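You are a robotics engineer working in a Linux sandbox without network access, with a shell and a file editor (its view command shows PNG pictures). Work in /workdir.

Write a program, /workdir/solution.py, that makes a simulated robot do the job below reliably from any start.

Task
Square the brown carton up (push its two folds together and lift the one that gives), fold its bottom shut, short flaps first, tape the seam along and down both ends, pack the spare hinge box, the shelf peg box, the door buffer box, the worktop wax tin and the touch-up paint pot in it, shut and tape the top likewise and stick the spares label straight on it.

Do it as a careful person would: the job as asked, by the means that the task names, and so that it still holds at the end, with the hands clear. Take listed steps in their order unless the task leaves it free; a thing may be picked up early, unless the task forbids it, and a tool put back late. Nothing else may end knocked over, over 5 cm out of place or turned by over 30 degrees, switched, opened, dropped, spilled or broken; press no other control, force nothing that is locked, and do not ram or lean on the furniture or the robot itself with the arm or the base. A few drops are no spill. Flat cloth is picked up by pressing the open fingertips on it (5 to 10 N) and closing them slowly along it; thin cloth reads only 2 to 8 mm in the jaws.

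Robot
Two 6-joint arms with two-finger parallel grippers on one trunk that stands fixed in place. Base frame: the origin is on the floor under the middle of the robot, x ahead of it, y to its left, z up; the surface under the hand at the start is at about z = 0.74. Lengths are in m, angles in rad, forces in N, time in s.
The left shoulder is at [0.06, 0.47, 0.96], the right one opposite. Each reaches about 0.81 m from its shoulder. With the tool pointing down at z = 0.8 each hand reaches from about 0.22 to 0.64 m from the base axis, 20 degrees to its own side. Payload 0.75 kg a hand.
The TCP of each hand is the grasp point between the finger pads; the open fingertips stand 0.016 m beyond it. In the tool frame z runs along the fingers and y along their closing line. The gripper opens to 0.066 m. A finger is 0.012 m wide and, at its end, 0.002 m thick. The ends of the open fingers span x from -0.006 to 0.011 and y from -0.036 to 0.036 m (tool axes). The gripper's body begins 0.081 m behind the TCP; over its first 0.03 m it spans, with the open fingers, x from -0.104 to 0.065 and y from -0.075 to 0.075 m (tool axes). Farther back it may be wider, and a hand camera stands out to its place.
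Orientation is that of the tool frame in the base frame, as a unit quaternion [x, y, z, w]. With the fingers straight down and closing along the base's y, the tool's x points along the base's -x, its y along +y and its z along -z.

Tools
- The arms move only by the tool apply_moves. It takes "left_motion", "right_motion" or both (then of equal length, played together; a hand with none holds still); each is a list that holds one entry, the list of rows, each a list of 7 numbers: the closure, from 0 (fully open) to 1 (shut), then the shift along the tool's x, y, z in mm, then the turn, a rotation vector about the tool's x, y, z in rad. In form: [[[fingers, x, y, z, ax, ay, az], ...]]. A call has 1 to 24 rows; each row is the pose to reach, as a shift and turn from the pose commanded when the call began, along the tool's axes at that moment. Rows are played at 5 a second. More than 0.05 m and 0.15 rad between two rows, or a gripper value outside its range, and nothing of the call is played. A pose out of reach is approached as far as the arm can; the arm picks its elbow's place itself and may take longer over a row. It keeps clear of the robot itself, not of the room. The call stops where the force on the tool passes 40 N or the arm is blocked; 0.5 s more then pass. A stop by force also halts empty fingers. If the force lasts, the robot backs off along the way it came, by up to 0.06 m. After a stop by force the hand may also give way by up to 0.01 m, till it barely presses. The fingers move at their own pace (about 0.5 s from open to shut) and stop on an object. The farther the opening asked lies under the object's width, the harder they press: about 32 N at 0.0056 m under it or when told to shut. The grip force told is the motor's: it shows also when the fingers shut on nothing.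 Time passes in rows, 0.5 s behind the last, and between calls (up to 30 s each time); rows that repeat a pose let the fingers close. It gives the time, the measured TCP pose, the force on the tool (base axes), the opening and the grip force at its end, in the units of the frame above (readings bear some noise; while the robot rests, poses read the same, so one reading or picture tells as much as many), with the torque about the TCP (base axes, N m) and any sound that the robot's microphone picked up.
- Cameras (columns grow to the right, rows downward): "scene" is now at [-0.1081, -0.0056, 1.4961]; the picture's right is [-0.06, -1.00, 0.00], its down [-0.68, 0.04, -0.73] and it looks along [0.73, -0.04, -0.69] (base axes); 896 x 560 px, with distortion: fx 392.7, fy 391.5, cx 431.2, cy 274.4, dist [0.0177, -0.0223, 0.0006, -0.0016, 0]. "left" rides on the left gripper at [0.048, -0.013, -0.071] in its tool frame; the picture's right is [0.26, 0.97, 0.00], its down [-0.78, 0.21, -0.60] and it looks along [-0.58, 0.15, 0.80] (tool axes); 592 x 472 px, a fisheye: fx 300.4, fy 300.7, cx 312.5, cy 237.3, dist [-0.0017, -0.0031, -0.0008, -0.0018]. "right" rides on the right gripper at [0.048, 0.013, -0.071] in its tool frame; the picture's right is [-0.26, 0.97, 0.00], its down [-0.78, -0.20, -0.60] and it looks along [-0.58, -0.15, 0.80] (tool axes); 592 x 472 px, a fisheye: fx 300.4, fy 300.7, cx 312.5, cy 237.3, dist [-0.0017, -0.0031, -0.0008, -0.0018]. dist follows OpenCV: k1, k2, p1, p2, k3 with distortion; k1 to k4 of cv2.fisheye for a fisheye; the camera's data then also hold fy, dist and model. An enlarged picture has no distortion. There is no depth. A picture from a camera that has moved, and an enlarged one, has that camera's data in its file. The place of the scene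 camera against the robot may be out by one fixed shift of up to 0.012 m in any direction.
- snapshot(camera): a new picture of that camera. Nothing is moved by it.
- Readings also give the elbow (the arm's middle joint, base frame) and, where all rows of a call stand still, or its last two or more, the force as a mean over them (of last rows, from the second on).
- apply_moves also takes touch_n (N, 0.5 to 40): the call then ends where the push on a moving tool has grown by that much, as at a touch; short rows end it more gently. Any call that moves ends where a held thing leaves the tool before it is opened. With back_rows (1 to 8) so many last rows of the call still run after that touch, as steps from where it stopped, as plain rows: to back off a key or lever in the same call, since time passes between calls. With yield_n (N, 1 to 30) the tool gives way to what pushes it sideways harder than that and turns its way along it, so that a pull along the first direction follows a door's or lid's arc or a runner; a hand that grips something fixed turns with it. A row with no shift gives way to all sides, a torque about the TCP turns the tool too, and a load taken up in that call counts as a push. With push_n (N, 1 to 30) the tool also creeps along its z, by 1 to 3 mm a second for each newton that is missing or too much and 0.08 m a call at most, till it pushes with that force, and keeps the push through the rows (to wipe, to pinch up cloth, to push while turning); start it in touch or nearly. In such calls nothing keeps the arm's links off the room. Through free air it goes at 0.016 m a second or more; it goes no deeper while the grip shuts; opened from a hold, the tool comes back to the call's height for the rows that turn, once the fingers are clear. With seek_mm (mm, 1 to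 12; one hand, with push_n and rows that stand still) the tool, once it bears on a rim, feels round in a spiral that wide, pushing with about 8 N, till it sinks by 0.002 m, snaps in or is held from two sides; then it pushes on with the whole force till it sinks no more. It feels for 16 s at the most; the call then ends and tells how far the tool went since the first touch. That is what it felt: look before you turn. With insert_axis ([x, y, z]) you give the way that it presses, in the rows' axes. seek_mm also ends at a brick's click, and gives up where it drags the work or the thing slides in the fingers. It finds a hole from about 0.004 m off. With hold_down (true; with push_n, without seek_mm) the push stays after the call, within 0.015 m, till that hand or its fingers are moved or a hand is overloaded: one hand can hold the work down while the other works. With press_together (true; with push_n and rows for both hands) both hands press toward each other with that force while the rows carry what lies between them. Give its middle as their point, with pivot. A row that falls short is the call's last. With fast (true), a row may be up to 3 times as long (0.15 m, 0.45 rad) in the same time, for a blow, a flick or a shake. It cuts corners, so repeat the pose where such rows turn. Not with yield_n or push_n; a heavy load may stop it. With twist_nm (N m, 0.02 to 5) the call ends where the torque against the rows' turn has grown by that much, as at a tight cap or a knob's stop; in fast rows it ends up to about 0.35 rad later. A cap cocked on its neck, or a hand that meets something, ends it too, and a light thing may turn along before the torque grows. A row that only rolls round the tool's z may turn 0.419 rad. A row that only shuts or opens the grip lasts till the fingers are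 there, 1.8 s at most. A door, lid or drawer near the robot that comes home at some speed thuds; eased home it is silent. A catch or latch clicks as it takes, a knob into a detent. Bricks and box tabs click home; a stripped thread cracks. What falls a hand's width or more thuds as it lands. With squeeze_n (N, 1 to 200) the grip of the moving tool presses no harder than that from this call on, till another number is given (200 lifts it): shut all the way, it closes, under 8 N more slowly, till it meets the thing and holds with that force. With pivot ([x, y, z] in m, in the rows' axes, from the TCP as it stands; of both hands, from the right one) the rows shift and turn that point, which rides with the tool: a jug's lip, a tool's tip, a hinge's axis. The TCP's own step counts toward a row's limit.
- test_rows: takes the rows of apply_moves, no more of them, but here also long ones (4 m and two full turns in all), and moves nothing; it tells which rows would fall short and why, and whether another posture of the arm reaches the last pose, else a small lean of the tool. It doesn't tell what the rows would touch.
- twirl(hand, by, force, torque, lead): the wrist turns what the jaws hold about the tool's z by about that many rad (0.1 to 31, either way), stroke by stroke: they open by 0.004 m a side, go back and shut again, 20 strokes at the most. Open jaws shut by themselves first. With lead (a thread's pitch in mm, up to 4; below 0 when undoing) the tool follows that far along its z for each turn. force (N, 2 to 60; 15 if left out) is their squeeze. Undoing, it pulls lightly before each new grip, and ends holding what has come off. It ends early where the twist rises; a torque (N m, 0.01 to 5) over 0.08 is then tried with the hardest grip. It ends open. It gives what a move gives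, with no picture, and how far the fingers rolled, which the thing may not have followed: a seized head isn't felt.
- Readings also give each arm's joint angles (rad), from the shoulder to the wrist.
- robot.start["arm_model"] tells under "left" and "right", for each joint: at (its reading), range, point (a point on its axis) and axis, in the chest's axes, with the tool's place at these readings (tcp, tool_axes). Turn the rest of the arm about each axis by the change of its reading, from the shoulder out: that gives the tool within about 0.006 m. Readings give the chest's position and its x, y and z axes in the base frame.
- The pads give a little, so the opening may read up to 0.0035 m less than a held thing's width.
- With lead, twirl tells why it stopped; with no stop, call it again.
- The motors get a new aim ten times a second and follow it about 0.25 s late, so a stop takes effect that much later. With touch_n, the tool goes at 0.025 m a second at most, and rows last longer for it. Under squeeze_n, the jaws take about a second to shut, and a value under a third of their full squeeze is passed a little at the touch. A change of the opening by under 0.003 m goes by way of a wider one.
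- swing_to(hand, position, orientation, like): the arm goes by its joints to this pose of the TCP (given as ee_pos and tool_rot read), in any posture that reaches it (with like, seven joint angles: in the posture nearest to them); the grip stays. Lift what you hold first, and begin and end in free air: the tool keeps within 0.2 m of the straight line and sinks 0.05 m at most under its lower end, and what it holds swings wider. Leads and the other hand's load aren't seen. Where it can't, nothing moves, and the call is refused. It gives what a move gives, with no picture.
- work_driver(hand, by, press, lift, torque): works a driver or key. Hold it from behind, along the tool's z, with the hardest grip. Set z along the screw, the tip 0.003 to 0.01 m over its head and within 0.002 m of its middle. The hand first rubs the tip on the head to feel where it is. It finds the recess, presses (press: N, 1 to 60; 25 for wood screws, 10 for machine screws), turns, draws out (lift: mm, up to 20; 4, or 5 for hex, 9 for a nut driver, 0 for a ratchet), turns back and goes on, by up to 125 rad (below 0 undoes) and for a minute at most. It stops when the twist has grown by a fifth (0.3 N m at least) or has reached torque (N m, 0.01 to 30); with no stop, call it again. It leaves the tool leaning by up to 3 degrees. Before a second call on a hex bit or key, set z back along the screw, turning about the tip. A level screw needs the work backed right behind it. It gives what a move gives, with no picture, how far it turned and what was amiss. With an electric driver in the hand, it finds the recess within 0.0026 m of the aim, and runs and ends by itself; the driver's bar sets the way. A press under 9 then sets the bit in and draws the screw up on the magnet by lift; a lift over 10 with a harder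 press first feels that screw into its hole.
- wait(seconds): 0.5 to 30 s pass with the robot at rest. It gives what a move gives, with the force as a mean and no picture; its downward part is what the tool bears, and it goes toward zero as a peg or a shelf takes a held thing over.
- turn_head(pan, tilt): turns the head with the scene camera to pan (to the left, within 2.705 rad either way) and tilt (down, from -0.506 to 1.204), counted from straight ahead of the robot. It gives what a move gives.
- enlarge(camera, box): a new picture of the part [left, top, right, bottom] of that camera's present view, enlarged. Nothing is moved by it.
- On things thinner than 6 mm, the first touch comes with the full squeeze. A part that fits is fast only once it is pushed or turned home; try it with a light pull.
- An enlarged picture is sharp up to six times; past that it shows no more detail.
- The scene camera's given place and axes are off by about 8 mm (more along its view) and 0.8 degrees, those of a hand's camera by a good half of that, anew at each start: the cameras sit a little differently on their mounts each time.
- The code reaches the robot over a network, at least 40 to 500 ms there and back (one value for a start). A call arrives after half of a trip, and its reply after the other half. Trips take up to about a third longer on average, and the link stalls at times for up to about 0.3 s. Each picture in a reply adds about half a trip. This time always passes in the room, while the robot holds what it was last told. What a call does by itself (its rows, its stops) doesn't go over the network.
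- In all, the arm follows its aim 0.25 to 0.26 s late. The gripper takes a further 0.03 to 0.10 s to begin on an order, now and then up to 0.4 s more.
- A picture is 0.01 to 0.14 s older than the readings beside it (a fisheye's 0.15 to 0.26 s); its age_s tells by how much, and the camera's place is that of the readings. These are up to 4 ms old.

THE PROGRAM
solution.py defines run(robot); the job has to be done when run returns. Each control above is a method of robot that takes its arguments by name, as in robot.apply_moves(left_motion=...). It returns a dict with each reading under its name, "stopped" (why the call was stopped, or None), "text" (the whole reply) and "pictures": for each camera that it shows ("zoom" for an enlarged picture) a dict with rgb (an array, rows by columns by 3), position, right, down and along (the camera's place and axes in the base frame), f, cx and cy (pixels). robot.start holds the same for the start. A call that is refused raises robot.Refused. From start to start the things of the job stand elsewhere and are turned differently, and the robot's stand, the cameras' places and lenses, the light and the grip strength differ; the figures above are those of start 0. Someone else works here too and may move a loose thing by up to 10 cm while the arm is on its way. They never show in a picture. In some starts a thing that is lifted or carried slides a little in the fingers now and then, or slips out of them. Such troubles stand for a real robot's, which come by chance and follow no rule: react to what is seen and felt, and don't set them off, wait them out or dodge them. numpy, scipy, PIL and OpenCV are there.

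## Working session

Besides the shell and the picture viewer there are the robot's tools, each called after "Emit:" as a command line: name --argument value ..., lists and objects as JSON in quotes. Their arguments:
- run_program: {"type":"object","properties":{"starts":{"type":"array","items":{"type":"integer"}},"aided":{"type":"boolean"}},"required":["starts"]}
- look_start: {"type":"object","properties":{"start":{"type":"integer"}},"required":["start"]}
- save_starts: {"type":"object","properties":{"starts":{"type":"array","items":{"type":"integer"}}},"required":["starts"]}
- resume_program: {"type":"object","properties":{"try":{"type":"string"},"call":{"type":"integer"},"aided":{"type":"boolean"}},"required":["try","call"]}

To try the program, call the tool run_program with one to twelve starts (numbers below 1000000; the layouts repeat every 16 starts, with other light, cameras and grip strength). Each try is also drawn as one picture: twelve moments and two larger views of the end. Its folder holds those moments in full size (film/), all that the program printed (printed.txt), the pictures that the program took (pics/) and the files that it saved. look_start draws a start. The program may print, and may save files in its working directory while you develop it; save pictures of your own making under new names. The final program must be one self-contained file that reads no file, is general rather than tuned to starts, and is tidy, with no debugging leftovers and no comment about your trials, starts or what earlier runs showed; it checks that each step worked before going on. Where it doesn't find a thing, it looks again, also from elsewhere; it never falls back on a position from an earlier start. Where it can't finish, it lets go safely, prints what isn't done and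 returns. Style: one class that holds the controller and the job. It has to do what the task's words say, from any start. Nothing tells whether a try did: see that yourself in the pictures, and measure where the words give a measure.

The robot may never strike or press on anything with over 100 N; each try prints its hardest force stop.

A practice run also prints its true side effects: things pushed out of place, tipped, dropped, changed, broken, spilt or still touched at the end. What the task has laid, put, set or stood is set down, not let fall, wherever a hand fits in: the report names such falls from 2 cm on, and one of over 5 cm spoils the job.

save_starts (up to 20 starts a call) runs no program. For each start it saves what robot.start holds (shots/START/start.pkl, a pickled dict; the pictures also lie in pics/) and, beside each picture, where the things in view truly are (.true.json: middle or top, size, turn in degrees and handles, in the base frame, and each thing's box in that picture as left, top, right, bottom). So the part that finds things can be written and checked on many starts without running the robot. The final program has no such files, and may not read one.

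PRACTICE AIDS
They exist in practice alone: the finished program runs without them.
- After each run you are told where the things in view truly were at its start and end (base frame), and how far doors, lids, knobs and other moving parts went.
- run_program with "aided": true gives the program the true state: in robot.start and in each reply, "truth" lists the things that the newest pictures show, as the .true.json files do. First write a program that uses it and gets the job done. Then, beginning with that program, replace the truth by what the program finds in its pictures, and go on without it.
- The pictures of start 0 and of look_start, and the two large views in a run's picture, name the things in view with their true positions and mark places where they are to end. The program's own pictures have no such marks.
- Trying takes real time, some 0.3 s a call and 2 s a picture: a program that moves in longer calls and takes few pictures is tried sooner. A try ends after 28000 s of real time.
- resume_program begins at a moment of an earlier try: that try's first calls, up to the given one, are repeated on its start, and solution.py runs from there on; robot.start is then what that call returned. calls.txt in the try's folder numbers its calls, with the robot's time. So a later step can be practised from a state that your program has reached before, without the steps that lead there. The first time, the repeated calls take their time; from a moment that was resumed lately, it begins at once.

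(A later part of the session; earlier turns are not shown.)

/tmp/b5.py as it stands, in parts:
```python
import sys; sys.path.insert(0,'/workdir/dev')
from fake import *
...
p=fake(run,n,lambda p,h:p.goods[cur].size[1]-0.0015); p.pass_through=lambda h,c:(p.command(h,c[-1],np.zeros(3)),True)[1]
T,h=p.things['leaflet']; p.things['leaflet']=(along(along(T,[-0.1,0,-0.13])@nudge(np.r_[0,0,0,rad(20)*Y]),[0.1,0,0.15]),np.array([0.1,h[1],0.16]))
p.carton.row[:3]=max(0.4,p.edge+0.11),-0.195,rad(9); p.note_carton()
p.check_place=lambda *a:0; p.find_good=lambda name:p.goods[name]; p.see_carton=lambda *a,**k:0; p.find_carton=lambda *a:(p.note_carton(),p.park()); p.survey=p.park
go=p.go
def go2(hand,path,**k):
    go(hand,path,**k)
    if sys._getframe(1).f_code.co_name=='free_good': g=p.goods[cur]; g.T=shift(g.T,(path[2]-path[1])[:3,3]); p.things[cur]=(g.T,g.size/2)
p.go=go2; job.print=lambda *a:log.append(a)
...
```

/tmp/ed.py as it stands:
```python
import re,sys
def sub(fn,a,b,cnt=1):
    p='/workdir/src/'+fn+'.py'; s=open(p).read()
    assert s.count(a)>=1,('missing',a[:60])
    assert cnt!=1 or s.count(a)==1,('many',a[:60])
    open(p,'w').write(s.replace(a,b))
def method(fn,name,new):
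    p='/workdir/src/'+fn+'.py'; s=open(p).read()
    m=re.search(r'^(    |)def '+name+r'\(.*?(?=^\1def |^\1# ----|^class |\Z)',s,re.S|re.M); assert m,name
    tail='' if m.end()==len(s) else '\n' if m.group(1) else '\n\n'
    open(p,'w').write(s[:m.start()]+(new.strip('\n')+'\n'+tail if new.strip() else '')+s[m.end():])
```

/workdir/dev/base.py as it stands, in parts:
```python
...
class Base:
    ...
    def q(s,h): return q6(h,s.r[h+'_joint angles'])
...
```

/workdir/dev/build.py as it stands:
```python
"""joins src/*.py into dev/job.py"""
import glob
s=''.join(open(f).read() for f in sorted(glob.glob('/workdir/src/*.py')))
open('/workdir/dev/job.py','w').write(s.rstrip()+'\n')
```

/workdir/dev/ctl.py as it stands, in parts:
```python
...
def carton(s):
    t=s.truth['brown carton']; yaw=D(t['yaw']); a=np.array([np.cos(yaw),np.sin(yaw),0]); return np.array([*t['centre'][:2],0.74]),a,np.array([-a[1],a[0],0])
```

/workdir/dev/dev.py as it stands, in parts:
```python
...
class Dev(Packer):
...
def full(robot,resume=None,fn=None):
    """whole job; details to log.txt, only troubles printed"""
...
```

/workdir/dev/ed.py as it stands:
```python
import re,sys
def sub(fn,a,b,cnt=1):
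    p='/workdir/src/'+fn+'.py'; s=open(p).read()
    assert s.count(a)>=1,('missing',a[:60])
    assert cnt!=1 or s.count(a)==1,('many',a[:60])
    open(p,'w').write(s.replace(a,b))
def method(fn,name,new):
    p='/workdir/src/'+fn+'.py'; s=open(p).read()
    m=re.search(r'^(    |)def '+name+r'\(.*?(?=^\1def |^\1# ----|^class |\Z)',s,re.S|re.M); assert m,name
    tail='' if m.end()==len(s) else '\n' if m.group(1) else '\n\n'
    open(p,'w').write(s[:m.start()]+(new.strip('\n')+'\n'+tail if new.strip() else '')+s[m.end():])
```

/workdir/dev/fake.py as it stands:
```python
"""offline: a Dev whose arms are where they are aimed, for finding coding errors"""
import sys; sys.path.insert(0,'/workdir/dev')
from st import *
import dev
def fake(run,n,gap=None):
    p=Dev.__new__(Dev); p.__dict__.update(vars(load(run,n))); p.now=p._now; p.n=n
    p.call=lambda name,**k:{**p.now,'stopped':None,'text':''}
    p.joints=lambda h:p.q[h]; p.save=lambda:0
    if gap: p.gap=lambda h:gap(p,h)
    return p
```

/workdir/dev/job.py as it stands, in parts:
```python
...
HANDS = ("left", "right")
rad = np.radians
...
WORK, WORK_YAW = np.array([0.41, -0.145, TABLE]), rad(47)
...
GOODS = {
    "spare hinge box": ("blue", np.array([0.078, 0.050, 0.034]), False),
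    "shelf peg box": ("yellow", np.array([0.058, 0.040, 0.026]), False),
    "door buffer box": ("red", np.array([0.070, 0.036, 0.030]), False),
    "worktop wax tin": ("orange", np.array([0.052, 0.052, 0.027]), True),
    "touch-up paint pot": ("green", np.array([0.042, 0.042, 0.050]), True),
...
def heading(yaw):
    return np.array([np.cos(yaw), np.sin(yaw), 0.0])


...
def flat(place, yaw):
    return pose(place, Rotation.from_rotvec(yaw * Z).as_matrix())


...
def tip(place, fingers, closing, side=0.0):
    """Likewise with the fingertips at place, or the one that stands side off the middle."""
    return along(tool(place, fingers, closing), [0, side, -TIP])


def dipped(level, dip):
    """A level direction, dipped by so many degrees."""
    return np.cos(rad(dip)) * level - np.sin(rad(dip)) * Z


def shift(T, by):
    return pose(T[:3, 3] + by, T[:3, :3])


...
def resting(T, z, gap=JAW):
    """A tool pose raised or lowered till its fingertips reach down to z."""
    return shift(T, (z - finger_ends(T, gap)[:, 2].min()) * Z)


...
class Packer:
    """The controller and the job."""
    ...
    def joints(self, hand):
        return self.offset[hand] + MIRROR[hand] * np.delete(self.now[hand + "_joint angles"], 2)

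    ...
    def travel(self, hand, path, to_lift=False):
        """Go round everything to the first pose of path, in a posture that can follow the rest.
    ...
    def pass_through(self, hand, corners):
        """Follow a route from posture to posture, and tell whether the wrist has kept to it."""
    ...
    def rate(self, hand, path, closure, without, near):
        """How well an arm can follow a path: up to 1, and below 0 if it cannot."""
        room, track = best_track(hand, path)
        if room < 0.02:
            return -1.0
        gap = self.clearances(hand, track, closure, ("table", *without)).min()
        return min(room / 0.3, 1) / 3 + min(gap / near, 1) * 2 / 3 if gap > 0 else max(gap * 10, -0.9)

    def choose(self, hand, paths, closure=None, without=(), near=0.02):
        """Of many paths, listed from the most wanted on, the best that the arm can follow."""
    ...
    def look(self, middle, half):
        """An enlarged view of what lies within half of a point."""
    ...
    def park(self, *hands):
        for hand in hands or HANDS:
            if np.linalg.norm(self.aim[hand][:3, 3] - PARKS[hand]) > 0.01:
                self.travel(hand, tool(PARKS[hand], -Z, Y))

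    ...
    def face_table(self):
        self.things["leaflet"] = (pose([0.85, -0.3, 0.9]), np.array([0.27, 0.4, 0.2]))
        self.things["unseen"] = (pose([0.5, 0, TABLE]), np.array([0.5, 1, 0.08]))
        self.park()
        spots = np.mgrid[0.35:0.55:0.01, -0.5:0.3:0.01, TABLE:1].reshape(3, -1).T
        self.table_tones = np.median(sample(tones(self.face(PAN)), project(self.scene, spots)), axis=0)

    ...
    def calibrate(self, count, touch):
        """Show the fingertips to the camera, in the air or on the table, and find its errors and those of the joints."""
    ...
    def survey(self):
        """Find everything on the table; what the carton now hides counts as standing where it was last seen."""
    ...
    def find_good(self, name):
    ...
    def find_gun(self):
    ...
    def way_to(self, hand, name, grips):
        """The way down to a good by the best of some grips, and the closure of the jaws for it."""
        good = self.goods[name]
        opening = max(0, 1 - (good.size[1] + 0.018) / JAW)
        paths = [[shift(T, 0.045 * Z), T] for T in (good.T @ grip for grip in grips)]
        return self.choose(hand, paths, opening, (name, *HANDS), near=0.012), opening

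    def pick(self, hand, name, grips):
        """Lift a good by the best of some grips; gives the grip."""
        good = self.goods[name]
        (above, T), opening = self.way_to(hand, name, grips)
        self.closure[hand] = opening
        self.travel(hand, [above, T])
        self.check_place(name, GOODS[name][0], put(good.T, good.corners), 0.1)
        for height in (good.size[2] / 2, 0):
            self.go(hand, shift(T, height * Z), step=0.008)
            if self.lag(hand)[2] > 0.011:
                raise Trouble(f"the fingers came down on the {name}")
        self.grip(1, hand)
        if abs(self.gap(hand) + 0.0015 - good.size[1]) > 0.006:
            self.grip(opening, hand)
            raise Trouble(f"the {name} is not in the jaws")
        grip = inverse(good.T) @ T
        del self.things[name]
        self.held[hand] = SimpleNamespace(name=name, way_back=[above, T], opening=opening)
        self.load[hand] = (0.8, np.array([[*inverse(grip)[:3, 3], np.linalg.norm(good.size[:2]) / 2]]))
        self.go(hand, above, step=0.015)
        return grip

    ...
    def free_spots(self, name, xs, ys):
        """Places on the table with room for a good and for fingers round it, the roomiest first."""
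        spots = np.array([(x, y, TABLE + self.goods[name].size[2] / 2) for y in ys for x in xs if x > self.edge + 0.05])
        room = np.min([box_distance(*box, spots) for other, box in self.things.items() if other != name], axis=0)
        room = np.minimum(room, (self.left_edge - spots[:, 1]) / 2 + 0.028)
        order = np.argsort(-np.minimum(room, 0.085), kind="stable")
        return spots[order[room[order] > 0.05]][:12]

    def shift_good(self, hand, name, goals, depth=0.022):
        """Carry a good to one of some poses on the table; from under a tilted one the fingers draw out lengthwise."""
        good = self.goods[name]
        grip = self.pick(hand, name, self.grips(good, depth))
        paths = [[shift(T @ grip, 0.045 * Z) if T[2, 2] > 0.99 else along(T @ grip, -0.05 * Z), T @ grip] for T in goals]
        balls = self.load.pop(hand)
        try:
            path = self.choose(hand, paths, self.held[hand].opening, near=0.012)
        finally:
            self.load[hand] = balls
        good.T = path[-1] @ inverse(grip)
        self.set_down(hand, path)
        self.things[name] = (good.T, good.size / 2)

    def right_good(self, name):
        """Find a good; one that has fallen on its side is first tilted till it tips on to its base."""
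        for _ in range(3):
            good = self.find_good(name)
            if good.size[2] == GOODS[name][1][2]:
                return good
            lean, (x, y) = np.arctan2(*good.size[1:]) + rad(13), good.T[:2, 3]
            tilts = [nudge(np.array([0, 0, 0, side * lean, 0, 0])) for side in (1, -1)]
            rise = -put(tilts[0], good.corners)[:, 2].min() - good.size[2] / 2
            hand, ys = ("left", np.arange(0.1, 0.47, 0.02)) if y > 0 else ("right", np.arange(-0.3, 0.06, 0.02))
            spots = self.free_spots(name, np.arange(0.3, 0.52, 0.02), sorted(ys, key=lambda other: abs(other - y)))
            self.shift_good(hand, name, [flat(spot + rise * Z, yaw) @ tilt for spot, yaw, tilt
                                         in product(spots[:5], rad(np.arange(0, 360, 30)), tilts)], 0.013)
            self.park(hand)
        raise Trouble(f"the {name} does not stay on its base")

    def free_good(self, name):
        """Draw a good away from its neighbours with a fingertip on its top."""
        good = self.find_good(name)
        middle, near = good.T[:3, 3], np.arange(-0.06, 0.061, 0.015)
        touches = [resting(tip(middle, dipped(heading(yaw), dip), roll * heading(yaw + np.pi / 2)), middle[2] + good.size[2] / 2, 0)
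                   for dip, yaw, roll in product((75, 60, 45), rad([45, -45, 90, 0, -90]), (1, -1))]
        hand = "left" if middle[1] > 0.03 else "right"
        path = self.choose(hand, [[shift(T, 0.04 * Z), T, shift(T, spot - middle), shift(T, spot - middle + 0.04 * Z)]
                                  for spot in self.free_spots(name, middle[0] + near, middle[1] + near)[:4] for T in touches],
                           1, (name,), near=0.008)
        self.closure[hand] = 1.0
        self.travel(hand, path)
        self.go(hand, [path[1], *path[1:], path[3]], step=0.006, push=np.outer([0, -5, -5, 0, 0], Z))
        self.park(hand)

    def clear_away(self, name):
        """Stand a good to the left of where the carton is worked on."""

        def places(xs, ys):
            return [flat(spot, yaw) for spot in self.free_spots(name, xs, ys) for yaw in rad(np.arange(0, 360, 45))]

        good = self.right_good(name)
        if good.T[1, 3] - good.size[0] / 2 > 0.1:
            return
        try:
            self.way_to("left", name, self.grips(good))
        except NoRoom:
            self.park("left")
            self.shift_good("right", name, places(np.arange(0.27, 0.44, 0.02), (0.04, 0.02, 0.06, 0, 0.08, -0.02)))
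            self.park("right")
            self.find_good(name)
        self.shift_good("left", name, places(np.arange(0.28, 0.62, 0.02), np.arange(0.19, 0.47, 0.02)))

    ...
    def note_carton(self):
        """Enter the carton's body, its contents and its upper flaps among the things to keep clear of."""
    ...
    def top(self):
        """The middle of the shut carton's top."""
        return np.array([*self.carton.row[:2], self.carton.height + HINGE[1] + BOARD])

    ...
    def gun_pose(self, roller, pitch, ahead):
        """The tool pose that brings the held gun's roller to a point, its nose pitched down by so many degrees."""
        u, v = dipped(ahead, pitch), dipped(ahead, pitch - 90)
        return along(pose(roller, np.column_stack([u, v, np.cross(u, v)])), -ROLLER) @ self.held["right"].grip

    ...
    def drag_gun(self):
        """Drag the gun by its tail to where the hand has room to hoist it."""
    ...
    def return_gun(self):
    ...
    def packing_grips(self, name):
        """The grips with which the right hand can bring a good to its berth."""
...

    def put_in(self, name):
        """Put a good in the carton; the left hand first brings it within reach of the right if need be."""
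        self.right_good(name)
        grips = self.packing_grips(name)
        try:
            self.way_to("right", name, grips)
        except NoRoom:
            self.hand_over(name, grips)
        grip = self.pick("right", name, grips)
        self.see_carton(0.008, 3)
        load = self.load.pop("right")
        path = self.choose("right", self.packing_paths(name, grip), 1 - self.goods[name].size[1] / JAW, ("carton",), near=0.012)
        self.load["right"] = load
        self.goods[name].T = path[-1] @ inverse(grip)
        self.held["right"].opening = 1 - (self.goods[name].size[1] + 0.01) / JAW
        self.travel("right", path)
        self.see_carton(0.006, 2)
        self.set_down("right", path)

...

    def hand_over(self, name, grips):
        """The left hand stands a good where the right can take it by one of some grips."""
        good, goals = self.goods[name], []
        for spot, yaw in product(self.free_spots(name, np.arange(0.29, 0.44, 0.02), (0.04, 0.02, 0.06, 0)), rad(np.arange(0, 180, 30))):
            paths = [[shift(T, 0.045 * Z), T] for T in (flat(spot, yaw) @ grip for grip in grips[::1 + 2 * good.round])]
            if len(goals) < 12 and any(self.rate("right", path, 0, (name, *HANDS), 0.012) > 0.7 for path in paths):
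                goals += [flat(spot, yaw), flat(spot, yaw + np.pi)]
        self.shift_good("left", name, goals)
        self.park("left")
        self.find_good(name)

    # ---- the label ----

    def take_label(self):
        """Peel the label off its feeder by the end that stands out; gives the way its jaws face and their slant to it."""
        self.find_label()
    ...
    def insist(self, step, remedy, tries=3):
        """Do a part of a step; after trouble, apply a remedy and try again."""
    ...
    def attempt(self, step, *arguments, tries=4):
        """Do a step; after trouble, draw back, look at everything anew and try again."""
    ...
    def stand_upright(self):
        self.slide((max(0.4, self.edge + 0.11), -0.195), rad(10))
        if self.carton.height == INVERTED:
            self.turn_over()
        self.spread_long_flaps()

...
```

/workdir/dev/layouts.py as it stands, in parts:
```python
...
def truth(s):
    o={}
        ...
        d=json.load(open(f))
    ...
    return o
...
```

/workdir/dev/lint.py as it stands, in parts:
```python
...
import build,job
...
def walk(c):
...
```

```bash
cd /workdir; cat runs/145_start88/printed.txt; tail -62 runs/145_start88/calls.txt | awk '{printf "%s:%s:%s ", $1,$2,substr($4,1,3)}';  ls runs/145_start88/pics | grep png | tail -32 | tr '\n' ' '; python3 dev/mo.py 4 400 145s88:z-24,z-23,z-22,z-21,z-20,z-19,z-18,z-13,z-12,z-11,z-10,z-9,z-4,z-3,z-2,z-1
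```

```text
Drawing back, because something has slipped out of the jaws.
Drawing back, because the shelf peg box has moved.
Drawing back, because the left hand has no room for its work.
Drawing back, because the left hand has no room for its work.
Stopped because the left hand has no room for its work. Not done: packing the shelf peg box, packing the door buffer box, packing the worktop wax tin, packing the touch-up paint pot, shutting and taping its top, sticking the label on.
593:1364.7:app 594:1365.0:enl 595:1366.8:app 596:1368.3:app 597:1370.0:app 598:1371.4:app 599:1377.2:app 600:1382.8:app 601:1386.3:app 602:1388.0:app 603:1389.6:app 604:1391.1:app 605:1392.8:app 606:1398.5:app 607:1401.3:app 608:1401.7:enl 609:1405.2:app 610:1405.6:enl 611:1407.4:app 612:1408.7:app 613:1410.3:app 614:1411.8:app 615:1415.1:app 616:1416.6:app 617:1418.2:app 618:1419.7:app 619:1421.4:app 620:1426.6:app 621:1427.0:enl 622:1433.0:app 623:1436.3:app 624:1437.3:app 625:1437.7:enl 626:1439.3:app 627:1441.4:app 628:1442.9:app 629:1448.6:app 630:1452.5:app 631:1452.8:enl 632:1453.4:enl 633:1454.0:enl 634:1454.5:enl 635:1455.1:enl 636:1455.7:enl 637:1457.1:enl 638:1458.7:enl 639:1459.6:enl 640:1461.4:app 641:1462.8:app 642:1463.2:enl 643:1463.8:enl 644:1464.3:enl 645:1464.9:enl 646:1465.5:enl 647:1466.0:enl 648:1467.5:enl 649:1469.2:enl 650:1470.2:enl 651:1472.0:app 652:1473.5:app 653:1474.9:app 654:1476.4:app 644_zoom.png 645_zoom.png 646_zoom.png 647_zoom.png 648_zoom.png 649_zoom.png 650_zoom.png 651_zoom.png 652_zoom.png 656_zoom.png 671_zoom.png 673_zoom.png 684_zoom.png 688_zoom.png 694_zoom.png 695_zoom.png 696_zoom.png 697_zoom.png 698_zoom.png 699_zoom.png 700_zoom.png 701_zoom.png 702_zoom.png 705_zoom.png 706_zoom.png 707_zoom.png 708_zoom.png 709_zoom.png 710_zoom.png 711_zoom.png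 712_zoom.png 713_zoom.png 
```

View /workdir/tmp/m.png

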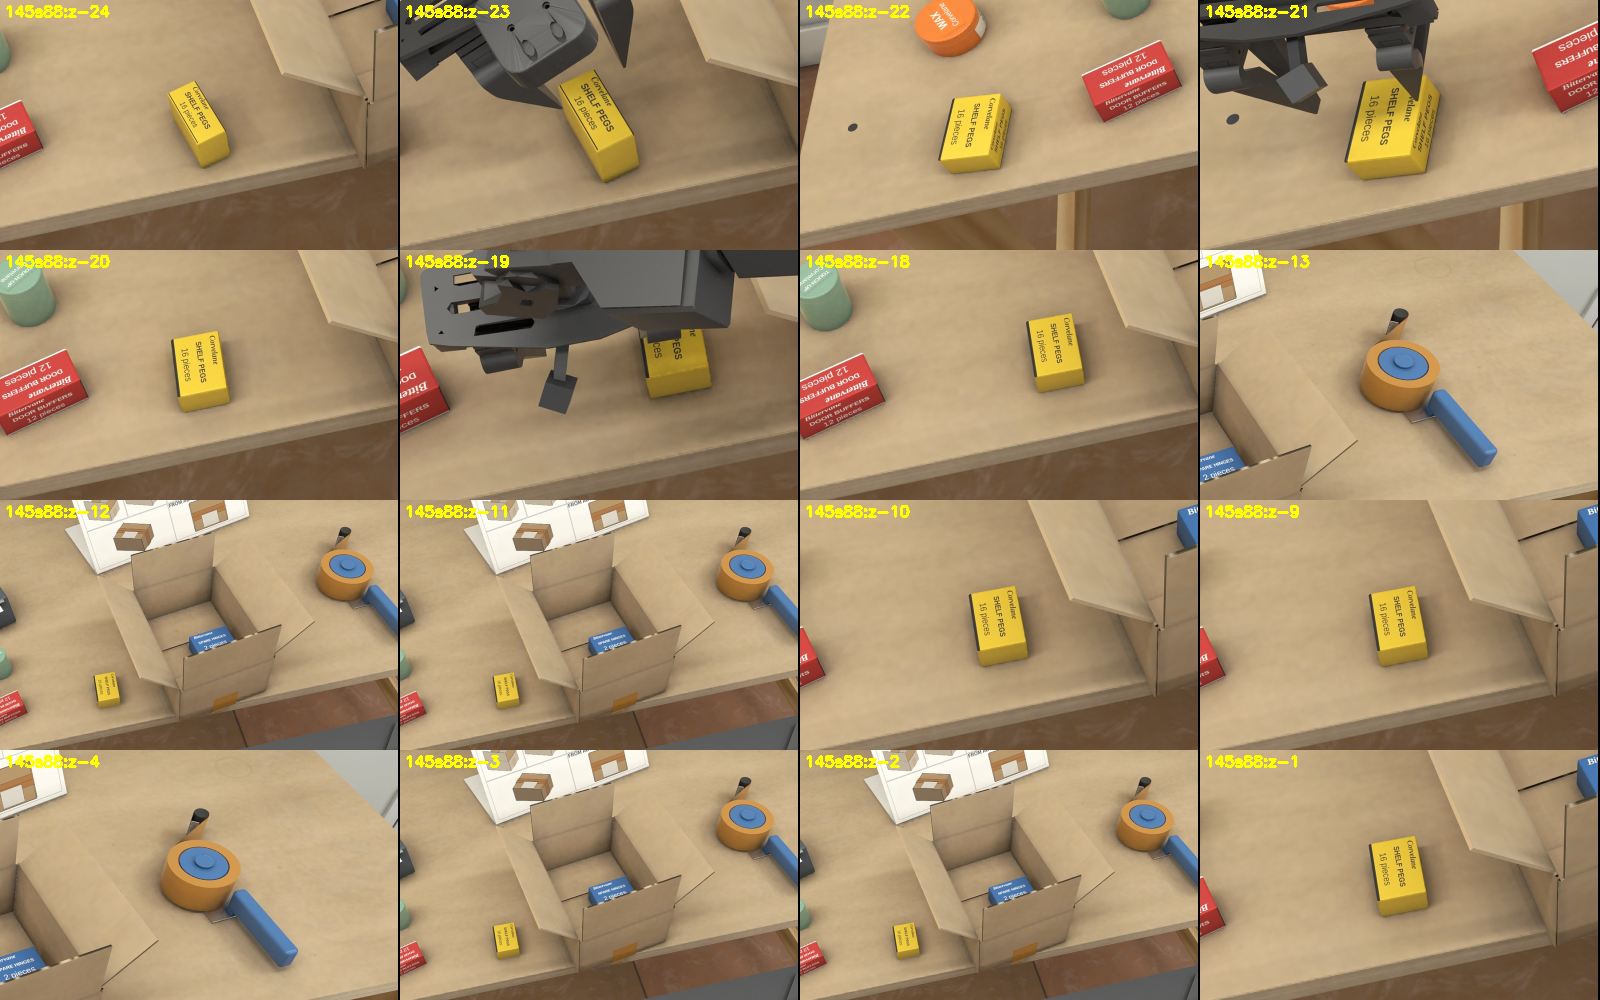

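```bash
cd /workdir; cat > /tmp/e4.py <<'E'
import sys; sys.path.insert(0,'/workdir/dev')
from ed import *
sub('50_goods','''    def pick(self, hand, name, grips):''','''    def can_take(self, hand, name, grips=None):
        with suppress(NoRoom):
            self.way_to(hand, name, grips or self.grips(self.goods[name]))
            return True
        return False

    def pick(self, hand, name, grips):''')
sub('50_goods','''        try:
            self.way_to("left", name, self.grips(good))
        except NoRoom:
            self.park("left")''','''        if not self.can_take("left", name):
            self.park("left")''')
method('50_goods','free_good','''    def free_good(self, name):
        """Draw a good away from its neighbours, and to the left and nearer if there is room, with a fingertip on its top."""
        good = self.find_good(name)
        middle, near = good.T[:3, 3], np.arange(-0.06, 0.061, 0.015)
        touches = [resting(tip(middle, dipped(heading(yaw), dip), roll * heading(yaw + np.pi / 2)), middle[2] + good.size[2] / 2, 0)
                   for dip, yaw, roll in product((75, 60, 45, 33), rad([45, -45, 90, 0, -90]), (1, -1))]
        paths = [[shift(T, 0.04 * Z), T, shift(T, spot - middle), shift(T, spot - middle + 0.04 * Z)]
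                 for spot in self.free_spots(name, middle[0] + near, middle[1] - near)[:4] for T in touches]
        for last, hand in enumerate(HANDS if middle[1] > 0.03 else HANDS[::-1]):
            with suppress(() if last else NoRoom):
                path = self.choose(hand, paths, 1, (name,), near=0.008)
                break
        self.closure[hand] = 1.0
        self.travel(hand, path)
        self.go(hand, [path[1], *path[1:], path[3]], step=0.006, push=np.outer([0, -5, -5, 0, 0], Z))
        self.park(hand)
        self.find_good(name)
''')
sub('50_goods','''            hand, ys = ("left", np.arange(0.1, 0.47, 0.02)) if y > 0 else ("right", np.arange(-0.3, 0.06, 0.02))
''','''            hand = "left" if self.can_take("left", name) else "right"
            ys = np.arange(0.1, 0.47, 0.02) if hand == "left" else np.arange(-0.5, 0.06, 0.02)
''')
sub('50_goods','''            lean, (x, y) = np.arctan2(*good.size[1:]) + rad(13), good.T[:2, 3]''','''            lean, y = np.arctan2(*good.size[1:]) + rad(13), good.T[1, 3]''')
sub('80_pack','''        """Put a good in the carton; the left hand first brings it within reach of the right if need be."""
        self.right_good(name)
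        grips = self.packing_grips(name)
        try:
            self.way_to("right", name, grips)
        except NoRoom:
            self.hand_over(name, grips)
''','''        """Put a good in the carton with the right hand; where room has been lacking, make some first."""
        if self.cramped:
            with suppress(NoRoom):
                self.free_good(name)
            with suppress(NoRoom):
                self.stand_upright()
        self.right_good(name)
        grips = self.packing_grips(name)
        if not self.can_take("right", name, grips):
            self.hand_over(name, grips)
''')
sub('80_pack','''        """The left hand stands a good where the right can take it by one of some grips."""''','''        """Stand a good where the right hand can take it by one of some grips."""''')
sub('80_pack','''        self.shift_good("left", name, goals)
        self.park("left")''','''        hand = "left" if self.can_take("left", name) else "right"
        self.shift_good(hand, name, goals)
        self.park(hand)''')
E
python3 /tmp/e4.py && python3 dev/build.py; python3 - <<'E'
s=open('/tmp/b5.py').read()
s=s.replace("p.find_good=lambda name:p.goods[name];","p.find_good=lambda name:(p.things.update({name:(p.goods[name].T,p.goods[name].size/2)}),p.goods[name])[1];")
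s=s.replace("rad(9); p.note_carton()","rad(9); p.carton.upper[[1,3]]=rad(-50); p.note_carton()")
open('/tmp/b5.py','w').write(s)
E
export OMP_NUM_THREADS=1; python3 /tmp/b5.py 0 144_start72 30 c > /tmp/o1 2>&1 & python3 /tmp/b5.py 1 144_start72 100 g; wait; cat /tmp/o1;  python3 /tmp/b5.py 2 144_start69 30 c > /tmp/o1 2>&1 & python3 /tmp/b5.py 3 144_start65 100 g; wait; cat /tmp/o1
```

```text
door buff [ 0.53 -0.06] -52 -> [ 0.53 -0.06] [ 0.42 -0.2   0.16] the right hand has no ro ['hand_over', 'shift_good', 'pick', 'way_to']
door buff [ 0.5  -0.07] 3 -> [ 0.5  -0.07] [ 0.42 -0.2   0.16] the right hand has no ro ['hand_over', 'shift_good', 'pick', 'way_to']
spare hin [ 0.52 -0.3 ] -169 -> [ 0.49 -0.36] [ 0.42 -0.2   0.16] the right hand has no ro ['hand_over', 'shift_good', 'pick', 'way_to']
door buff [ 0.54 -0.32] -30 -> [ 0.48 -0.36] [ 0.42 -0.2   0.16] the right hand has no ro ['hand_over', 'shift_good', 'choose', 'choose']
shelf peg [ 0.45 -0.07] 174 -> [ 0.45 -0.07] [ 0.42 -0.2   0.16] the right hand has no ro ['hand_over', 'shift_good', 'pick', 'way_to']
80 95 of 100 35
21 30 of 30 13
worktop w [ 0.34 -0.32] 27 -> [ 0.34 -0.32] [ 0.4  -0.2   0.16] the right hand has no ro ['hand_over', 'shift_good', 'pick', 'way_to']
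shelf peg [ 0.46 -0.33] 161 -> [ 0.44 -0.36] [ 0.4  -0.2   0.16] the right hand has no ro ['hand_over', 'shift_good', 'choose', 'choose']
door buff [ 0.33 -0.36] 85 -> [ 0.39 -0.37] [ 0.4  -0.2   0.16] the right hand has no ro ['hand_over', 'shift_good', 'choose', 'choose']
shelf peg [ 0.55 -0.29] 62 -> [ 0.55 -0.29] [ 0.4  -0.2   0.16] the right hand has no ro ['hand_over', 'shift_good', 'pick', 'way_to']
door buff [0.51 0.18] -77 -> [0.51 0.18] [ 0.4  -0.2   0.16] the right hand has no ro ['hand_over', 'shift_good', 'pick', 'way_to']
door buff [ 0.31 -0.08] 24 -> [ 0.31 -0.02] [ 0.4  -0.2   0.16] the right hand has no ro ['hand_over', 'shift_good', 'pick', 'way_to']
78 94 of 100 34
Traceback (most recent call last):
  File "/tmp/b5.py", line 2, in <module>
    from fake import *
  File "/workdir/dev/fake.py", line 3, in <module>
    from st import *
  File "/workdir/dev/st.py", line 2, in <module>
    from dev import *
  File "/workdir/dev/dev.py", line 6, in <module>
    np.set_printoptions(precision=4,suppress=True,linewidth=170)
    ^^
NameError: name 'np' is not defined
```

```bash
cd /workdir; cat > /tmp/e5.py <<'E'
import sys; sys.path.insert(0,'/workdir/dev')
from ed import *
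sub('50_goods','''            hand = "left" if self.can_take("left", name) else "right"''','''            hand = "left" if self.can_take("left", name, self.grips(good, 0.013)) else "right"''')
sub('80_pack','''    def put_in(self, name):
        """Put a good in the carton with the right hand; where room has been lacking, make some first."""
        if self.cramped:
            with suppress(NoRoom):
                self.free_good(name)
            with suppress(NoRoom):
                self.stand_upright()
''','''    def make_room(self, name):
        """Bring the carton back to its place, and draw a good out till a hand can take it."""
        with suppress(NoRoom):
            self.stand_upright()
        for _ in range(3):
            self.find_good(name)
            if any(self.can_take(hand, name) for hand in HANDS):
                return
            self.free_good(name)

    def put_in(self, name):
        """Put a good in the carton; the left hand first brings it within reach of the right if need be."""
        if self.cramped:
            self.make_room(name)
''')
sub('50_goods','''        self.park(hand)
        self.find_good(name)

    def clear_away''','''        self.park(hand)

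    def clear_away''')
sub('50_goods','''            lean, y = np.arctan2(*good.size[1:]) + rad(13), good.T[1, 3]''','''            lean = np.arctan2(*good.size[1:]) + rad(13)''')
sub('50_goods','''            ys = np.arange(0.1, 0.47, 0.02) if hand == "left" else np.arange(-0.5, 0.06, 0.02)
            spots = self.free_spots(name, np.arange(0.3, 0.52, 0.02), sorted(ys, key=lambda other: abs(other - y)))
''','')
sub('50_goods','product(spots[:5], rad','product(self.handy_spots(hand, name)[:5], rad')
sub('50_goods','''    def shift_good(self''','''    def handy_spots(self, hand, name):
        """Free places within easy reach of a hand, not far aside from where a good is."""
        ys = np.arange(0.1, 0.47, 0.02) if hand == "left" else np.arange(-0.5, 0.06, 0.02)
        return self.free_spots(name, np.arange(0.3, 0.52, 0.02), ys[np.argsort(np.abs(ys - self.goods[name].T[1, 3]))])

    def shift_good(self''')
method('80_pack','hand_over','''    def hand_over(self, name, grips):
        """Stand a good where the right hand can take it by one of some grips."""
        good, goals = self.goods[name], []
        if self.can_take("left", name):
            hand, spots = "left", self.free_spots(name, np.arange(0.29, 0.44, 0.02), (0.04, 0.02, 0.06, 0))
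        else:
            hand, spots = "right", self.handy_spots("right", name)
        for spot, yaw in product(spots, rad(np.arange(0, 180, 30))):
            paths = [[shift(T, 0.045 * Z), T] for T in (flat(spot, yaw) @ grip for grip in grips[::1 + 2 * good.round])]
            if len(goals) < 12 and any(self.rate("right", path, 0, (name, *HANDS), 0.012) > 0.7 for path in paths):
                goals += [flat(spot, yaw), flat(spot, yaw + np.pi)]
        self.shift_good(hand, name, goals)
        self.park(hand)
        self.find_good(name)
''')
E
python3 /tmp/e5.py && python3 dev/build.py; cat dev/build.py
export OMP_NUM_THREADS=1; (sleep 2; python3 /tmp/b5.py 0 144_start72 30 c;  python3 /tmp/b5.py 2 144_start69 30 c; python3 /tmp/b5.py 3 144_start65 60 g) > /tmp/o1 2>&1 & python3 /tmp/b5.py 1 144_start72 100 g; wait; cat /tmp/o1
```

```text
"""joins src/*.py into dev/job.py"""
import glob
s=''.join(open(f).read() for f in sorted(glob.glob('/workdir/src/*.py')))
open('/workdir/dev/job.py','w').write(s.rstrip()+'\n')
door buff [ 0.53 -0.06] -52 -> [ 0.53 -0.06] [ 0.42 -0.2   0.16] the left hand has no roo ['make_room', 'free_good', 'choose', 'choose']
door buff [ 0.5  -0.07] 3 -> [ 0.5  -0.07] [ 0.42 -0.2   0.16] the left hand has no roo ['make_room', 'free_good', 'choose', 'choose']
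spare hin [ 0.52 -0.3 ] -169 -> [ 0.49 -0.36] [ 0.42 -0.2   0.16] the right hand has no ro ['hand_over', 'shift_good', 'pick', 'way_to']
door buff [ 0.54 -0.32] -30 -> [ 0.48 -0.36] [ 0.42 -0.2   0.16] the right hand has no ro ['hand_over', 'shift_good', 'choose', 'choose']
shelf peg [ 0.45 -0.07] 174 -> [ 0.45 -0.07] [ 0.42 -0.2   0.16] the left hand has no roo ['make_room', 'free_good', 'choose', 'choose']
80 95 of 100 44
21 30 of 30 14
24 30 of 30 12
worktop w [ 0.34 -0.32] 27 -> [ 0.34 -0.32] [ 0.4  -0.2   0.16] the left hand has no roo ['make_room', 'free_good', 'choose', 'choose']
shelf peg [ 0.46 -0.33] 161 -> [ 0.44 -0.36] [ 0.4  -0.2   0.16] the right hand has no ro ['hand_over', 'shift_good', 'choose', 'choose']
50 58 of 60 31
```

```bash
cd /workdir; cat > solution.py <<'E'
import sys; sys.path.insert(0,'/workdir/dev')
from dev import *
import job
def experiment(s):
    P=job.print
    call=s.call
    def c2(name,**k):
        try: return call(name,**k)
        except NoRoom as e:
            if 'right' in s.held: P('refused',str(e)[18:],s.q['right'][3:].round(2),s.joints('right')[3:].round(2))
            raise
    Dev.call2=c2; s.SKIP=Dev.SKIP+('call','pass_through','SKIP'); s.call=c2
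    def pt(h,c):
        try: r=Packer.pass_through(s,h,c)
        except Shortfall: P('short'); raise
        if not r and h in s.held: P('other way')
        return r
    s.pass_through=pt
    def gun(tag):
        Packer.look(s,[0.5,-0.6,0.76],0.3); t=s.truth.get('blue tape gun'); P(tag,t and (t['centre'],t['yaw'],t['tilt']))
    s.face_table(); s.calibrate(8,False); s.survey(); gun('home')
    for k in range(2):
        s.insist(s.take_gun,partial(s.withdraw,'right'))
        s.travel('right',s.gun_pose(np.array([0.29,-0.28,0.99]) if k else np.array([0.52,-0.03,0.96]),54,heading(WORK_YAW)))
        s.return_gun(); s.park(); gun('back')
    keep=job.GUN_HANDY
    for far in ([0.67,-0.77,0],[0.64,-0.74,0]):
        job.GUN_HANDY=np.array(far)
        try: s.find_gun(); s.drag_gun(); s.park(); gun('far'); break
        except NoRoom: P('no room')
    job.GUN_HANDY=keep; s.find_gun(); s.drag_gun(); s.park(); gun('dragged')
    s.attempt(s.fetch_gun); gun('fetched')
    for name in list(GOODS)[int(s.edge*1000)%2::3]:
        s.find_good(name); a=s.truth[name]['centre']
        try: s.free_good(name)
        except NoRoom: P('no room')
        s.find_good(name); P(name,a,s.truth[name]['centre'],s.truth[name].get('tilt'))
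def run(robot): full(robot,fn=experiment)
E
```

```text
(no output)
```

Emit:
run_program --starts '[72,58,78,48]' --aided true

```text
start 72: the program ran to its end; ended at 390 s after 194 calls; force stops 0; side effects: none; picture: runs/146_start72/film.png
truly, at the start (base frame, m): brown carton middle [0.452, -0.188, 0.742], turned -70.0 degrees; spare hinge box middle [0.595, 0.028, 0.757], turned 46.0 degrees; brown carton inside top [0.41, -0.203, 0.828], turned -70.0 degrees; shelf peg box middle [0.373, 0.063, 0.753], turned -64.0 degrees; door buffer box middle [0.381, 0.172, 0.755], turned 108.0 degrees; worktop wax tin middle [0.475, 0.045, 0.753], turned 43.0 degrees; touch-up paint pot middle [0.48, 0.178, 0.765], turned 129.0 degrees; spares label middle [0.603, 0.21, 0.815], turned -67.0 degrees; brown carton left bottom flap middle [0.355, -0.186, 0.749], turned to 0.0 degrees (shut 90.0, open 0.0); brown carton front bottom flap middle [0.364, -0.221, 0.742], turned to 0.0 degrees (shut 90.0, open 0.0); brown carton left wall middle [0.44, -0.155, 0.749], turned to 2.0 degrees (shut 90.0, open 0.0); brown carton back bottom flap middle [0.423, -0.38, 0.752], turned to 0.0 degrees (shut 90.0, open 0.0); brown carton left top flap middle [0.524, -0.124, 0.749], turned to 0.0 degrees (shut 90.0, open 0.0); brown carton back wall middle [0.511, -0.347, 0.752], turned to 178.0 degrees (shut 90.0, open 0.0); brown carton front top flap middle [0.54, -0.155, 0.742], turned to 0.0 degrees (shut 90.0, open 0.0); brown carton back top flap middle [0.599, -0.315, 0.752], turned to 0.0 degrees (shut 90.0, open 0.0)
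truly, at the end (base frame, m): brown carton middle [0.452, -0.188, 0.742], turned -70.0 degrees; spare hinge box middle [0.618, 0.054, 0.757], turned 47.0 degrees; brown carton inside top [0.41, -0.203, 0.828], turned -70.0 degrees; shelf peg box middle [0.373, 0.063, 0.753], turned -64.0 degrees; door buffer box middle [0.381, 0.172, 0.755], turned 108.0 degrees; worktop wax tin middle [0.485, 0.062, 0.753], turned 43.0 degrees; touch-up paint pot middle [0.48, 0.178, 0.765], turned 129.0 degrees; spares label middle [0.603, 0.21, 0.815], turned -67.0 degrees; blue tape gun middle [0.508, -0.566, 0.769], turned 5.0 degrees
truly, parts that move: brown carton left bottom flap turns from 90 (shut) to 0 (open) degrees: 0 at the start, 0 to 0 on the way, 0 at the end; brown carton front bottom flap turns from 90 (shut) to 0 (open) degrees: 0 at the start, 0 to 0 on the way, 0 at the end; brown carton left wall turns from 90 (shut) to 0 (open) degrees: 2 at the start, 2 to 2 on the way, 2 at the end; brown carton back bottom flap turns from 90 (shut) to 0 (open) degrees: 0 at the start, 0 to 0 on the way, 0 at the end; brown carton left top flap turns from 90 (shut) to 0 (open) degrees: 0 at the start, 0 to 0 on the way, 0 at the end; brown carton back wall turns from 90 (shut) to 0 (open) degrees: 178 at the start, 178 to 178 on the way, 178 at the end; brown carton front top flap turns from 90 (shut) to 0 (open) degrees: 0 at the start, 0 to 0 on the way, 0 at the end; brown carton back top flap turns from 90 (shut) to 0 (open) degrees: 0 at the start, 0 to 0 on the way, 0 at the end
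[75] home ([0.501, -0.562, 0.769], 6.0, 0)
[84] refused  it found no way there; nothing moved [-0.44  0.18  0.11] [-1.05 -0.26  0.63] c2:8
[104] back ([0.506, -0.566, 0.769], 6.0, 0)
[113] refused  it found no way there; nothing moved [-0.45  0.18  0.11] [-1.09 -0.25  0.68] c2:8
[121] refused  it found no way there; nothing moved [-0.55 -0.22  0.1 ] [-0.03  0.3  -0.31] c2:8
[131] back ([0.506, -0.565, 0.769], 6.0, 0)
[142] far None
[155] dragged ([0.466, -0.598, 0.769], 7.0, 0)
[174] fetched ([0.508, -0.566, 0.769], 5.0, 0)
[182] spare hinge box [0.595, 0.028, 0.757] [0.618, 0.054, 0.757] 0
[190] worktop wax tin [0.475, 0.045, 0.753] [0.485, 0.062, 0.753] 0
801s real

start 58: the program ran to its end; ended at 380 s after 188 calls; force stops 0; side effects: none; picture: runs/146_start58/film.png
truly, at the start (base frame, m): spare hinge box middle [0.348, 0.111, 0.757], turned 39.0 degrees; brown carton inside top [0.395, -0.115, 0.828], turned -98.0 degrees; shelf peg box middle [0.356, 0.311, 0.753], turned -33.0 degrees; door buffer box middle [0.589, 0.234, 0.755], turned 118.0 degrees; worktop wax tin middle [0.456, 0.176, 0.753], turned -71.0 degrees; touch-up paint pot middle [0.449, 0.076, 0.765], turned 113.0 degrees; spares label middle [0.654, 0.1, 0.815], turned -112.0 degrees; brown carton left bottom flap middle [0.355, -0.074, 0.749], turned to 0.0 degrees (shut 90.0, open 0.0); brown carton front bottom flap middle [0.346, -0.108, 0.742], turned to 0.0 degrees (shut 90.0, open 0.0); brown carton left wall middle [0.444, -0.086, 0.749], turned to 2.0 degrees (shut 90.0, open 0.0); brown carton back bottom flap middle [0.322, -0.276, 0.752], turned to 0.0 degrees (shut 90.0, open 0.0); brown carton back wall middle [0.415, -0.289, 0.752], turned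 to 178.0 degrees (shut 90.0, open 0.0); brown carton left top flap middle [0.533, -0.099, 0.749], turned to 0.0 degrees (shut 90.0, open 0.0); brown carton front top flap middle [0.532, -0.134, 0.742], turned to 0.0 degrees (shut 90.0, open 0.0); brown carton back top flap middle [0.508, -0.302, 0.752], turned to 0.0 degrees (shut 90.0, open 0.0)
truly, at the end (base frame, m): brown carton middle [0.439, -0.121, 0.742], turned -98.0 degrees; spare hinge box middle [0.32, 0.171, 0.757], turned 39.0 degrees; brown carton inside top [0.395, -0.115, 0.828], turned -98.0 degrees; shelf peg box middle [0.356, 0.311, 0.753], turned -33.0 degrees; door buffer box middle [0.589, 0.234, 0.755], turned 118.0 degrees; worktop wax tin middle [0.453, 0.236, 0.753], turned -71.0 degrees; touch-up paint pot middle [0.449, 0.076, 0.765], turned 113.0 degrees; spares label middle [0.654, 0.1, 0.815], turned -112.0 degrees; blue tape gun middle [0.467, -0.538, 0.769], turned 19.0 degrees
truly, parts that move: brown carton left bottom flap turns from 90 (shut) to 0 (open) degrees: 0 at the start, 0 to 0 on the way, 0 at the end; brown carton front bottom flap turns from 90 (shut) to 0 (open) degrees: 0 at the start, 0 to 0 on the way, 0 at the end; brown carton left wall turns from 90 (shut) to 0 (open) degrees: 2 at the start, 2 to 2 on the way, 2 at the end; brown carton back bottom flap turns from 90 (shut) to 0 (open) degrees: 0 at the start, 0 to 0 on the way, 0 at the end; brown carton back wall turns from 90 (shut) to 0 (open) degrees: 178 at the start, 178 to 178 on the way, 178 at the end; brown carton left top flap turns from 90 (shut) to 0 (open) degrees: 0 at the start, 0 to 0 on the way, 0 at the end; brown carton front top flap turns from 90 (shut) to 0 (open) degrees: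 0 at the start, 0 to 0 on the way, 0 at the end; brown carton back top flap turns from 90 (shut) to 0 (open) degrees: 0 at the start, 0 to 0 on the way, 0 at the end
[76] home ([0.464, -0.531, 0.769], 21.0, 0)
[100] back ([0.471, -0.535, 0.769], 19.0, 0)
[124] back ([0.468, -0.535, 0.769], 20.0, 0)
[139] far None
[154] dragged ([0.481, -0.626, 0.769], 15.0, 0)
[173] fetched ([0.467, -0.538, 0.769], 19.0, 0)
[180] spare hinge box [0.348, 0.111, 0.757] [0.32, 0.171, 0.757] 0
[187] worktop wax tin [0.456, 0.176, 0.753] [0.453, 0.236, 0.753] 0
792s real

start 78: the program ran to its end; ended at 364 s after 185 calls; force stops 0; side effects: none; picture: runs/146_start78/film.png
truly, at the start (base frame, m): brown carton middle [0.432, -0.1, 0.742], turned -57.0 degrees; spare hinge box middle [0.45, 0.188, 0.757], turned 93.0 degrees; brown carton inside top [0.395, -0.124, 0.828], turned -57.0 degrees; shelf peg box middle [0.345, 0.161, 0.753], turned 93.0 degrees; door buffer box middle [0.292, 0.306, 0.755], turned 66.0 degrees; worktop wax tin middle [0.545, 0.106, 0.753], turned 165.0 degrees; touch-up paint pot middle [0.456, 0.302, 0.765], turned -155.0 degrees; spares label middle [0.572, 0.231, 0.815], turned -72.0 degrees; brown carton left bottom flap middle [0.338, -0.12, 0.749], turned to 0.0 degrees (shut 90.0, open 0.0); brown carton front bottom flap middle [0.354, -0.151, 0.742], turned to 0.0 degrees (shut 90.0, open 0.0); brown carton left wall middle [0.413, -0.071, 0.749], turned to 2.0 degrees (shut 90.0, open 0.0); brown carton left top flap middle [0.488, -0.021, 0.749], turned to 0.0 degrees (shut 90.0, open 0.0); label feeder middle [0.597, 0.239, 0.777], turned -72.0 degrees; brown carton front top flap middle [0.511, -0.048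, 0.742], turned to 0.0 degrees (shut 90.0, open 0.0); brown carton back bottom flap middle [0.447, -0.293, 0.752], turned to 0.0 degrees (shut 90.0, open 0.0); brown carton back wall middle [0.526, -0.242, 0.752], turned to 178.0 degrees (shut 90.0, open 0.0)
truly, at the end (base frame, m): brown carton middle [0.432, -0.1, 0.742], turned -57.0 degrees; spare hinge box middle [0.451, 0.182, 0.757], turned 93.0 degrees; brown carton inside top [0.395, -0.124, 0.828], turned -57.0 degrees; shelf peg box middle [0.345, 0.161, 0.753], turned 93.0 degrees; door buffer box middle [0.292, 0.306, 0.755], turned 66.0 degrees; worktop wax tin middle [0.571, 0.079, 0.753], turned 164.0 degrees; touch-up paint pot middle [0.456, 0.302, 0.765], turned -155.0 degrees; spares label middle [0.572, 0.231, 0.815], turned -72.0 degrees
truly, parts that move: brown carton left bottom flap turns from 90 (shut) to 0 (open) degrees: 0 at the start, 0 to 0 on the way, 0 at the end; brown carton front bottom flap turns from 90 (shut) to 0 (open) degrees: 0 at the start, 0 to 0 on the way, 0 at the end; brown carton left wall turns from 90 (shut) to 0 (open) degrees: 2 at the start, 2 to 2 on the way, 2 at the end; brown carton left top flap turns from 90 (shut) to 0 (open) degrees: 0 at the start, 0 to 0 on the way, 0 at the end; brown carton front top flap turns from 90 (shut) to 0 (open) degrees: 0 at the start, 0 to 0 on the way, 0 at the end; brown carton back bottom flap turns from 90 (shut) to 0 (open) degrees: 0 at the start, 0 to 0 on the way, 0 at the end; brown carton back wall turns from 90 (shut) to 0 (open) degrees: 178 at the start, 178 to 178 on the way, 178 at the end; brown carton back top flap turns from 90 (shut) to 0 (open) degrees: 0 at the start, 0 to 0 on the way, 0 at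 the end
[76] home None
[102] back None
[110] refused  it found no way there; nothing moved [ 0.31  0.21 -0.21] [ 0.79 -0.24 -0.66] c2:8
[127] back None
[138] far None
[149] dragged ([0.471, -0.604, 0.769], -16.0, 0)
[169] fetched None
[175] spare hinge box [0.45, 0.188, 0.757] [0.451, 0.182, 0.757] 0
[183] worktop wax tin [0.545, 0.106, 0.753] [0.571, 0.079, 0.753] 0
779s real

start 48: the program ran to its end; ended at 394 s after 187 calls; force stops 0; side effects: none; picture: runs/146_start48/film.png
truly, at the start (base frame, m): brown carton middle [0.421, -0.212, 0.742], turned -76.0 degrees; spare hinge box middle [0.295, 0.156, 0.757], turned -90.0 degrees; brown carton inside top [0.378, -0.223, 0.828], turned -76.0 degrees; shelf peg box middle [0.295, 0.047, 0.753], turned -54.0 degrees; door buffer box middle [0.448, 0.244, 0.755], turned 159.0 degrees; worktop wax tin middle [0.436, -0.006, 0.753], turned -93.0 degrees; touch-up paint pot middle [0.519, -0.026, 0.765], turned 159.0 degrees; spares label middle [0.45, 0.124, 0.815], turned -86.0 degrees; label feeder middle [0.476, 0.126, 0.777], turned -86.0 degrees; brown carton left bottom flap middle [0.325, -0.199, 0.749], turned to 0.0 degrees (shut 90.0, open 0.0); brown carton front bottom flap middle [0.33, -0.234, 0.742], turned to 0.0 degrees (shut 90.0, open 0.0); brown carton left wall middle [0.413, -0.178, 0.749], turned to 2.0 degrees (shut 90.0, open 0.0); brown carton back bottom flap middle [0.371, -0.399, 0.752], turned to 0.0 degrees (shut 90.0, open 0.0); brown carton back wall middle [0.462, -0.377, 0.752], turned to 178.0 degrees (shut 90.0, open 0.0); brown carton left top flap middle [0.5, -0.156, 0.749], turned to 0.0 degrees (shut 90.0, open 0.0); brown carton front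 top flap middle [0.512, -0.189, 0.742], turned to 0.0 degrees (shut 90.0, open 0.0)
truly, at the end (base frame, m): brown carton middle [0.421, -0.212, 0.742], turned -76.0 degrees; spare hinge box middle [0.281, 0.211, 0.757], turned -90.0 degrees; brown carton inside top [0.378, -0.223, 0.828], turned -76.0 degrees; shelf peg box middle [0.295, 0.047, 0.753], turned -54.0 degrees; door buffer box middle [0.448, 0.244, 0.755], turned 159.0 degrees; worktop wax tin middle [0.377, -0.023, 0.753], turned -93.0 degrees; touch-up paint pot middle [0.519, -0.026, 0.765], turned 159.0 degrees; spares label middle [0.45, 0.124, 0.815], turned -86.0 degrees; blue tape gun middle [0.488, -0.565, 0.769], turned 13.0 degrees; brown carton back bottom flap middle [0.371, -0.399, 0.752], turned to 0.0 degrees (shut 90.0, open 0.0)
truly, parts that move: brown carton left bottom flap turns from 90 (shut) to 0 (open) degrees: 0 at the start, 0 to 0 on the way, 0 at the end; brown carton front bottom flap turns from 90 (shut) to 0 (open) degrees: 0 at the start, 0 to 0 on the way, 0 at the end; brown carton left wall turns from 90 (shut) to 0 (open) degrees: 2 at the start, 2 to 2 on the way, 2 at the end; brown carton back bottom flap turns from 90 (shut) to 0 (open) degrees: 0 at the start, 0 to 0 on the way, 0 at the end; brown carton back wall turns from 90 (shut) to 0 (open) degrees: 178 at the start, 178 to 178 on the way, 178 at the end; brown carton left top flap turns from 90 (shut) to 0 (open) degrees: 0 at the start, 0 to 0 on the way, 0 at the end; brown carton front top flap turns from 90 (shut) to 0 (open) degrees: 0 at the start, 0 to 0 on the way, 0 at the end; brown carton back top flap turns from 90 (shut) to 0 (open) degrees: 0 at the start, 0 to 0 on the way, 0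 at the end
[75] home ([0.482, -0.564, 0.769], 14.0, 0)
[98] back ([0.483, -0.567, 0.769], 13.0, 0)
[121] back ([0.487, -0.569, 0.769], 13.0, 0)
[133] far None
[145] dragged ([0.479, -0.616, 0.769], 16.0, 0)
[167] fetched ([0.488, -0.565, 0.769], 13.0, 0)
[174] spare hinge box [0.295, 0.156, 0.757] [0.281, 0.211, 0.757] 0
[186] worktop wax tin [0.436, -0.006, 0.753] [0.377, -0.023, 0.753] 0
797s real
```

```bash
cd /workdir; export OMP_NUM_THREADS=1; python3 dev/build.py; cp dev/job.py solution.py; python3 dev/lint.py; python3 dev/lint.py u; (sleep 3; python3 /tmp/b3.py 0 | cut -c1-20,70-200; python3 /tmp/b3.py 1 | cut -c1-20,70-200) > /tmp/o1 2>&1 & python3 /tmp/sw.py 5 1; wait; cat /tmp/o1; python3 dev/mo.py 4 400 145s80:z-1 145s82:z-1 145s84:z-1 145s86:z-1 145s87:z-1 145s90:z-1 145s92:z-1 145s93:z-1 145s94:z-1 145s95:z-1 145s92:f11 145s84:f11
```

```text
unused ['run'] ['work']
48 [ 0.  0. -0.] [ 0
50 [0. 0. 0.] [0.34 
68 [0. 0. 0.] [ 0.34
54 [ 0.  0. -0.] [ 0
72 [0. 0. 0.] [0.33 
58 [0. 0. 0.] [ 0.34
76 [0. 0. 0.] [ 0.34
78 [0. 0. 0.] [0.34 
65 [ 0.  0. -0.] [ 0
67 [0. 0. 0.] [0.33 
69 [ 0.  0. -0.] [0.
71 [ 0.  0. -0.] [0.
57 [0. 0. 0.] [0.34 
75 [0. 0. 0.] [ 0.34
61 [0. 0. 0.] [ 0.34
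79 [0. 0. 0.] [ 0.34
```

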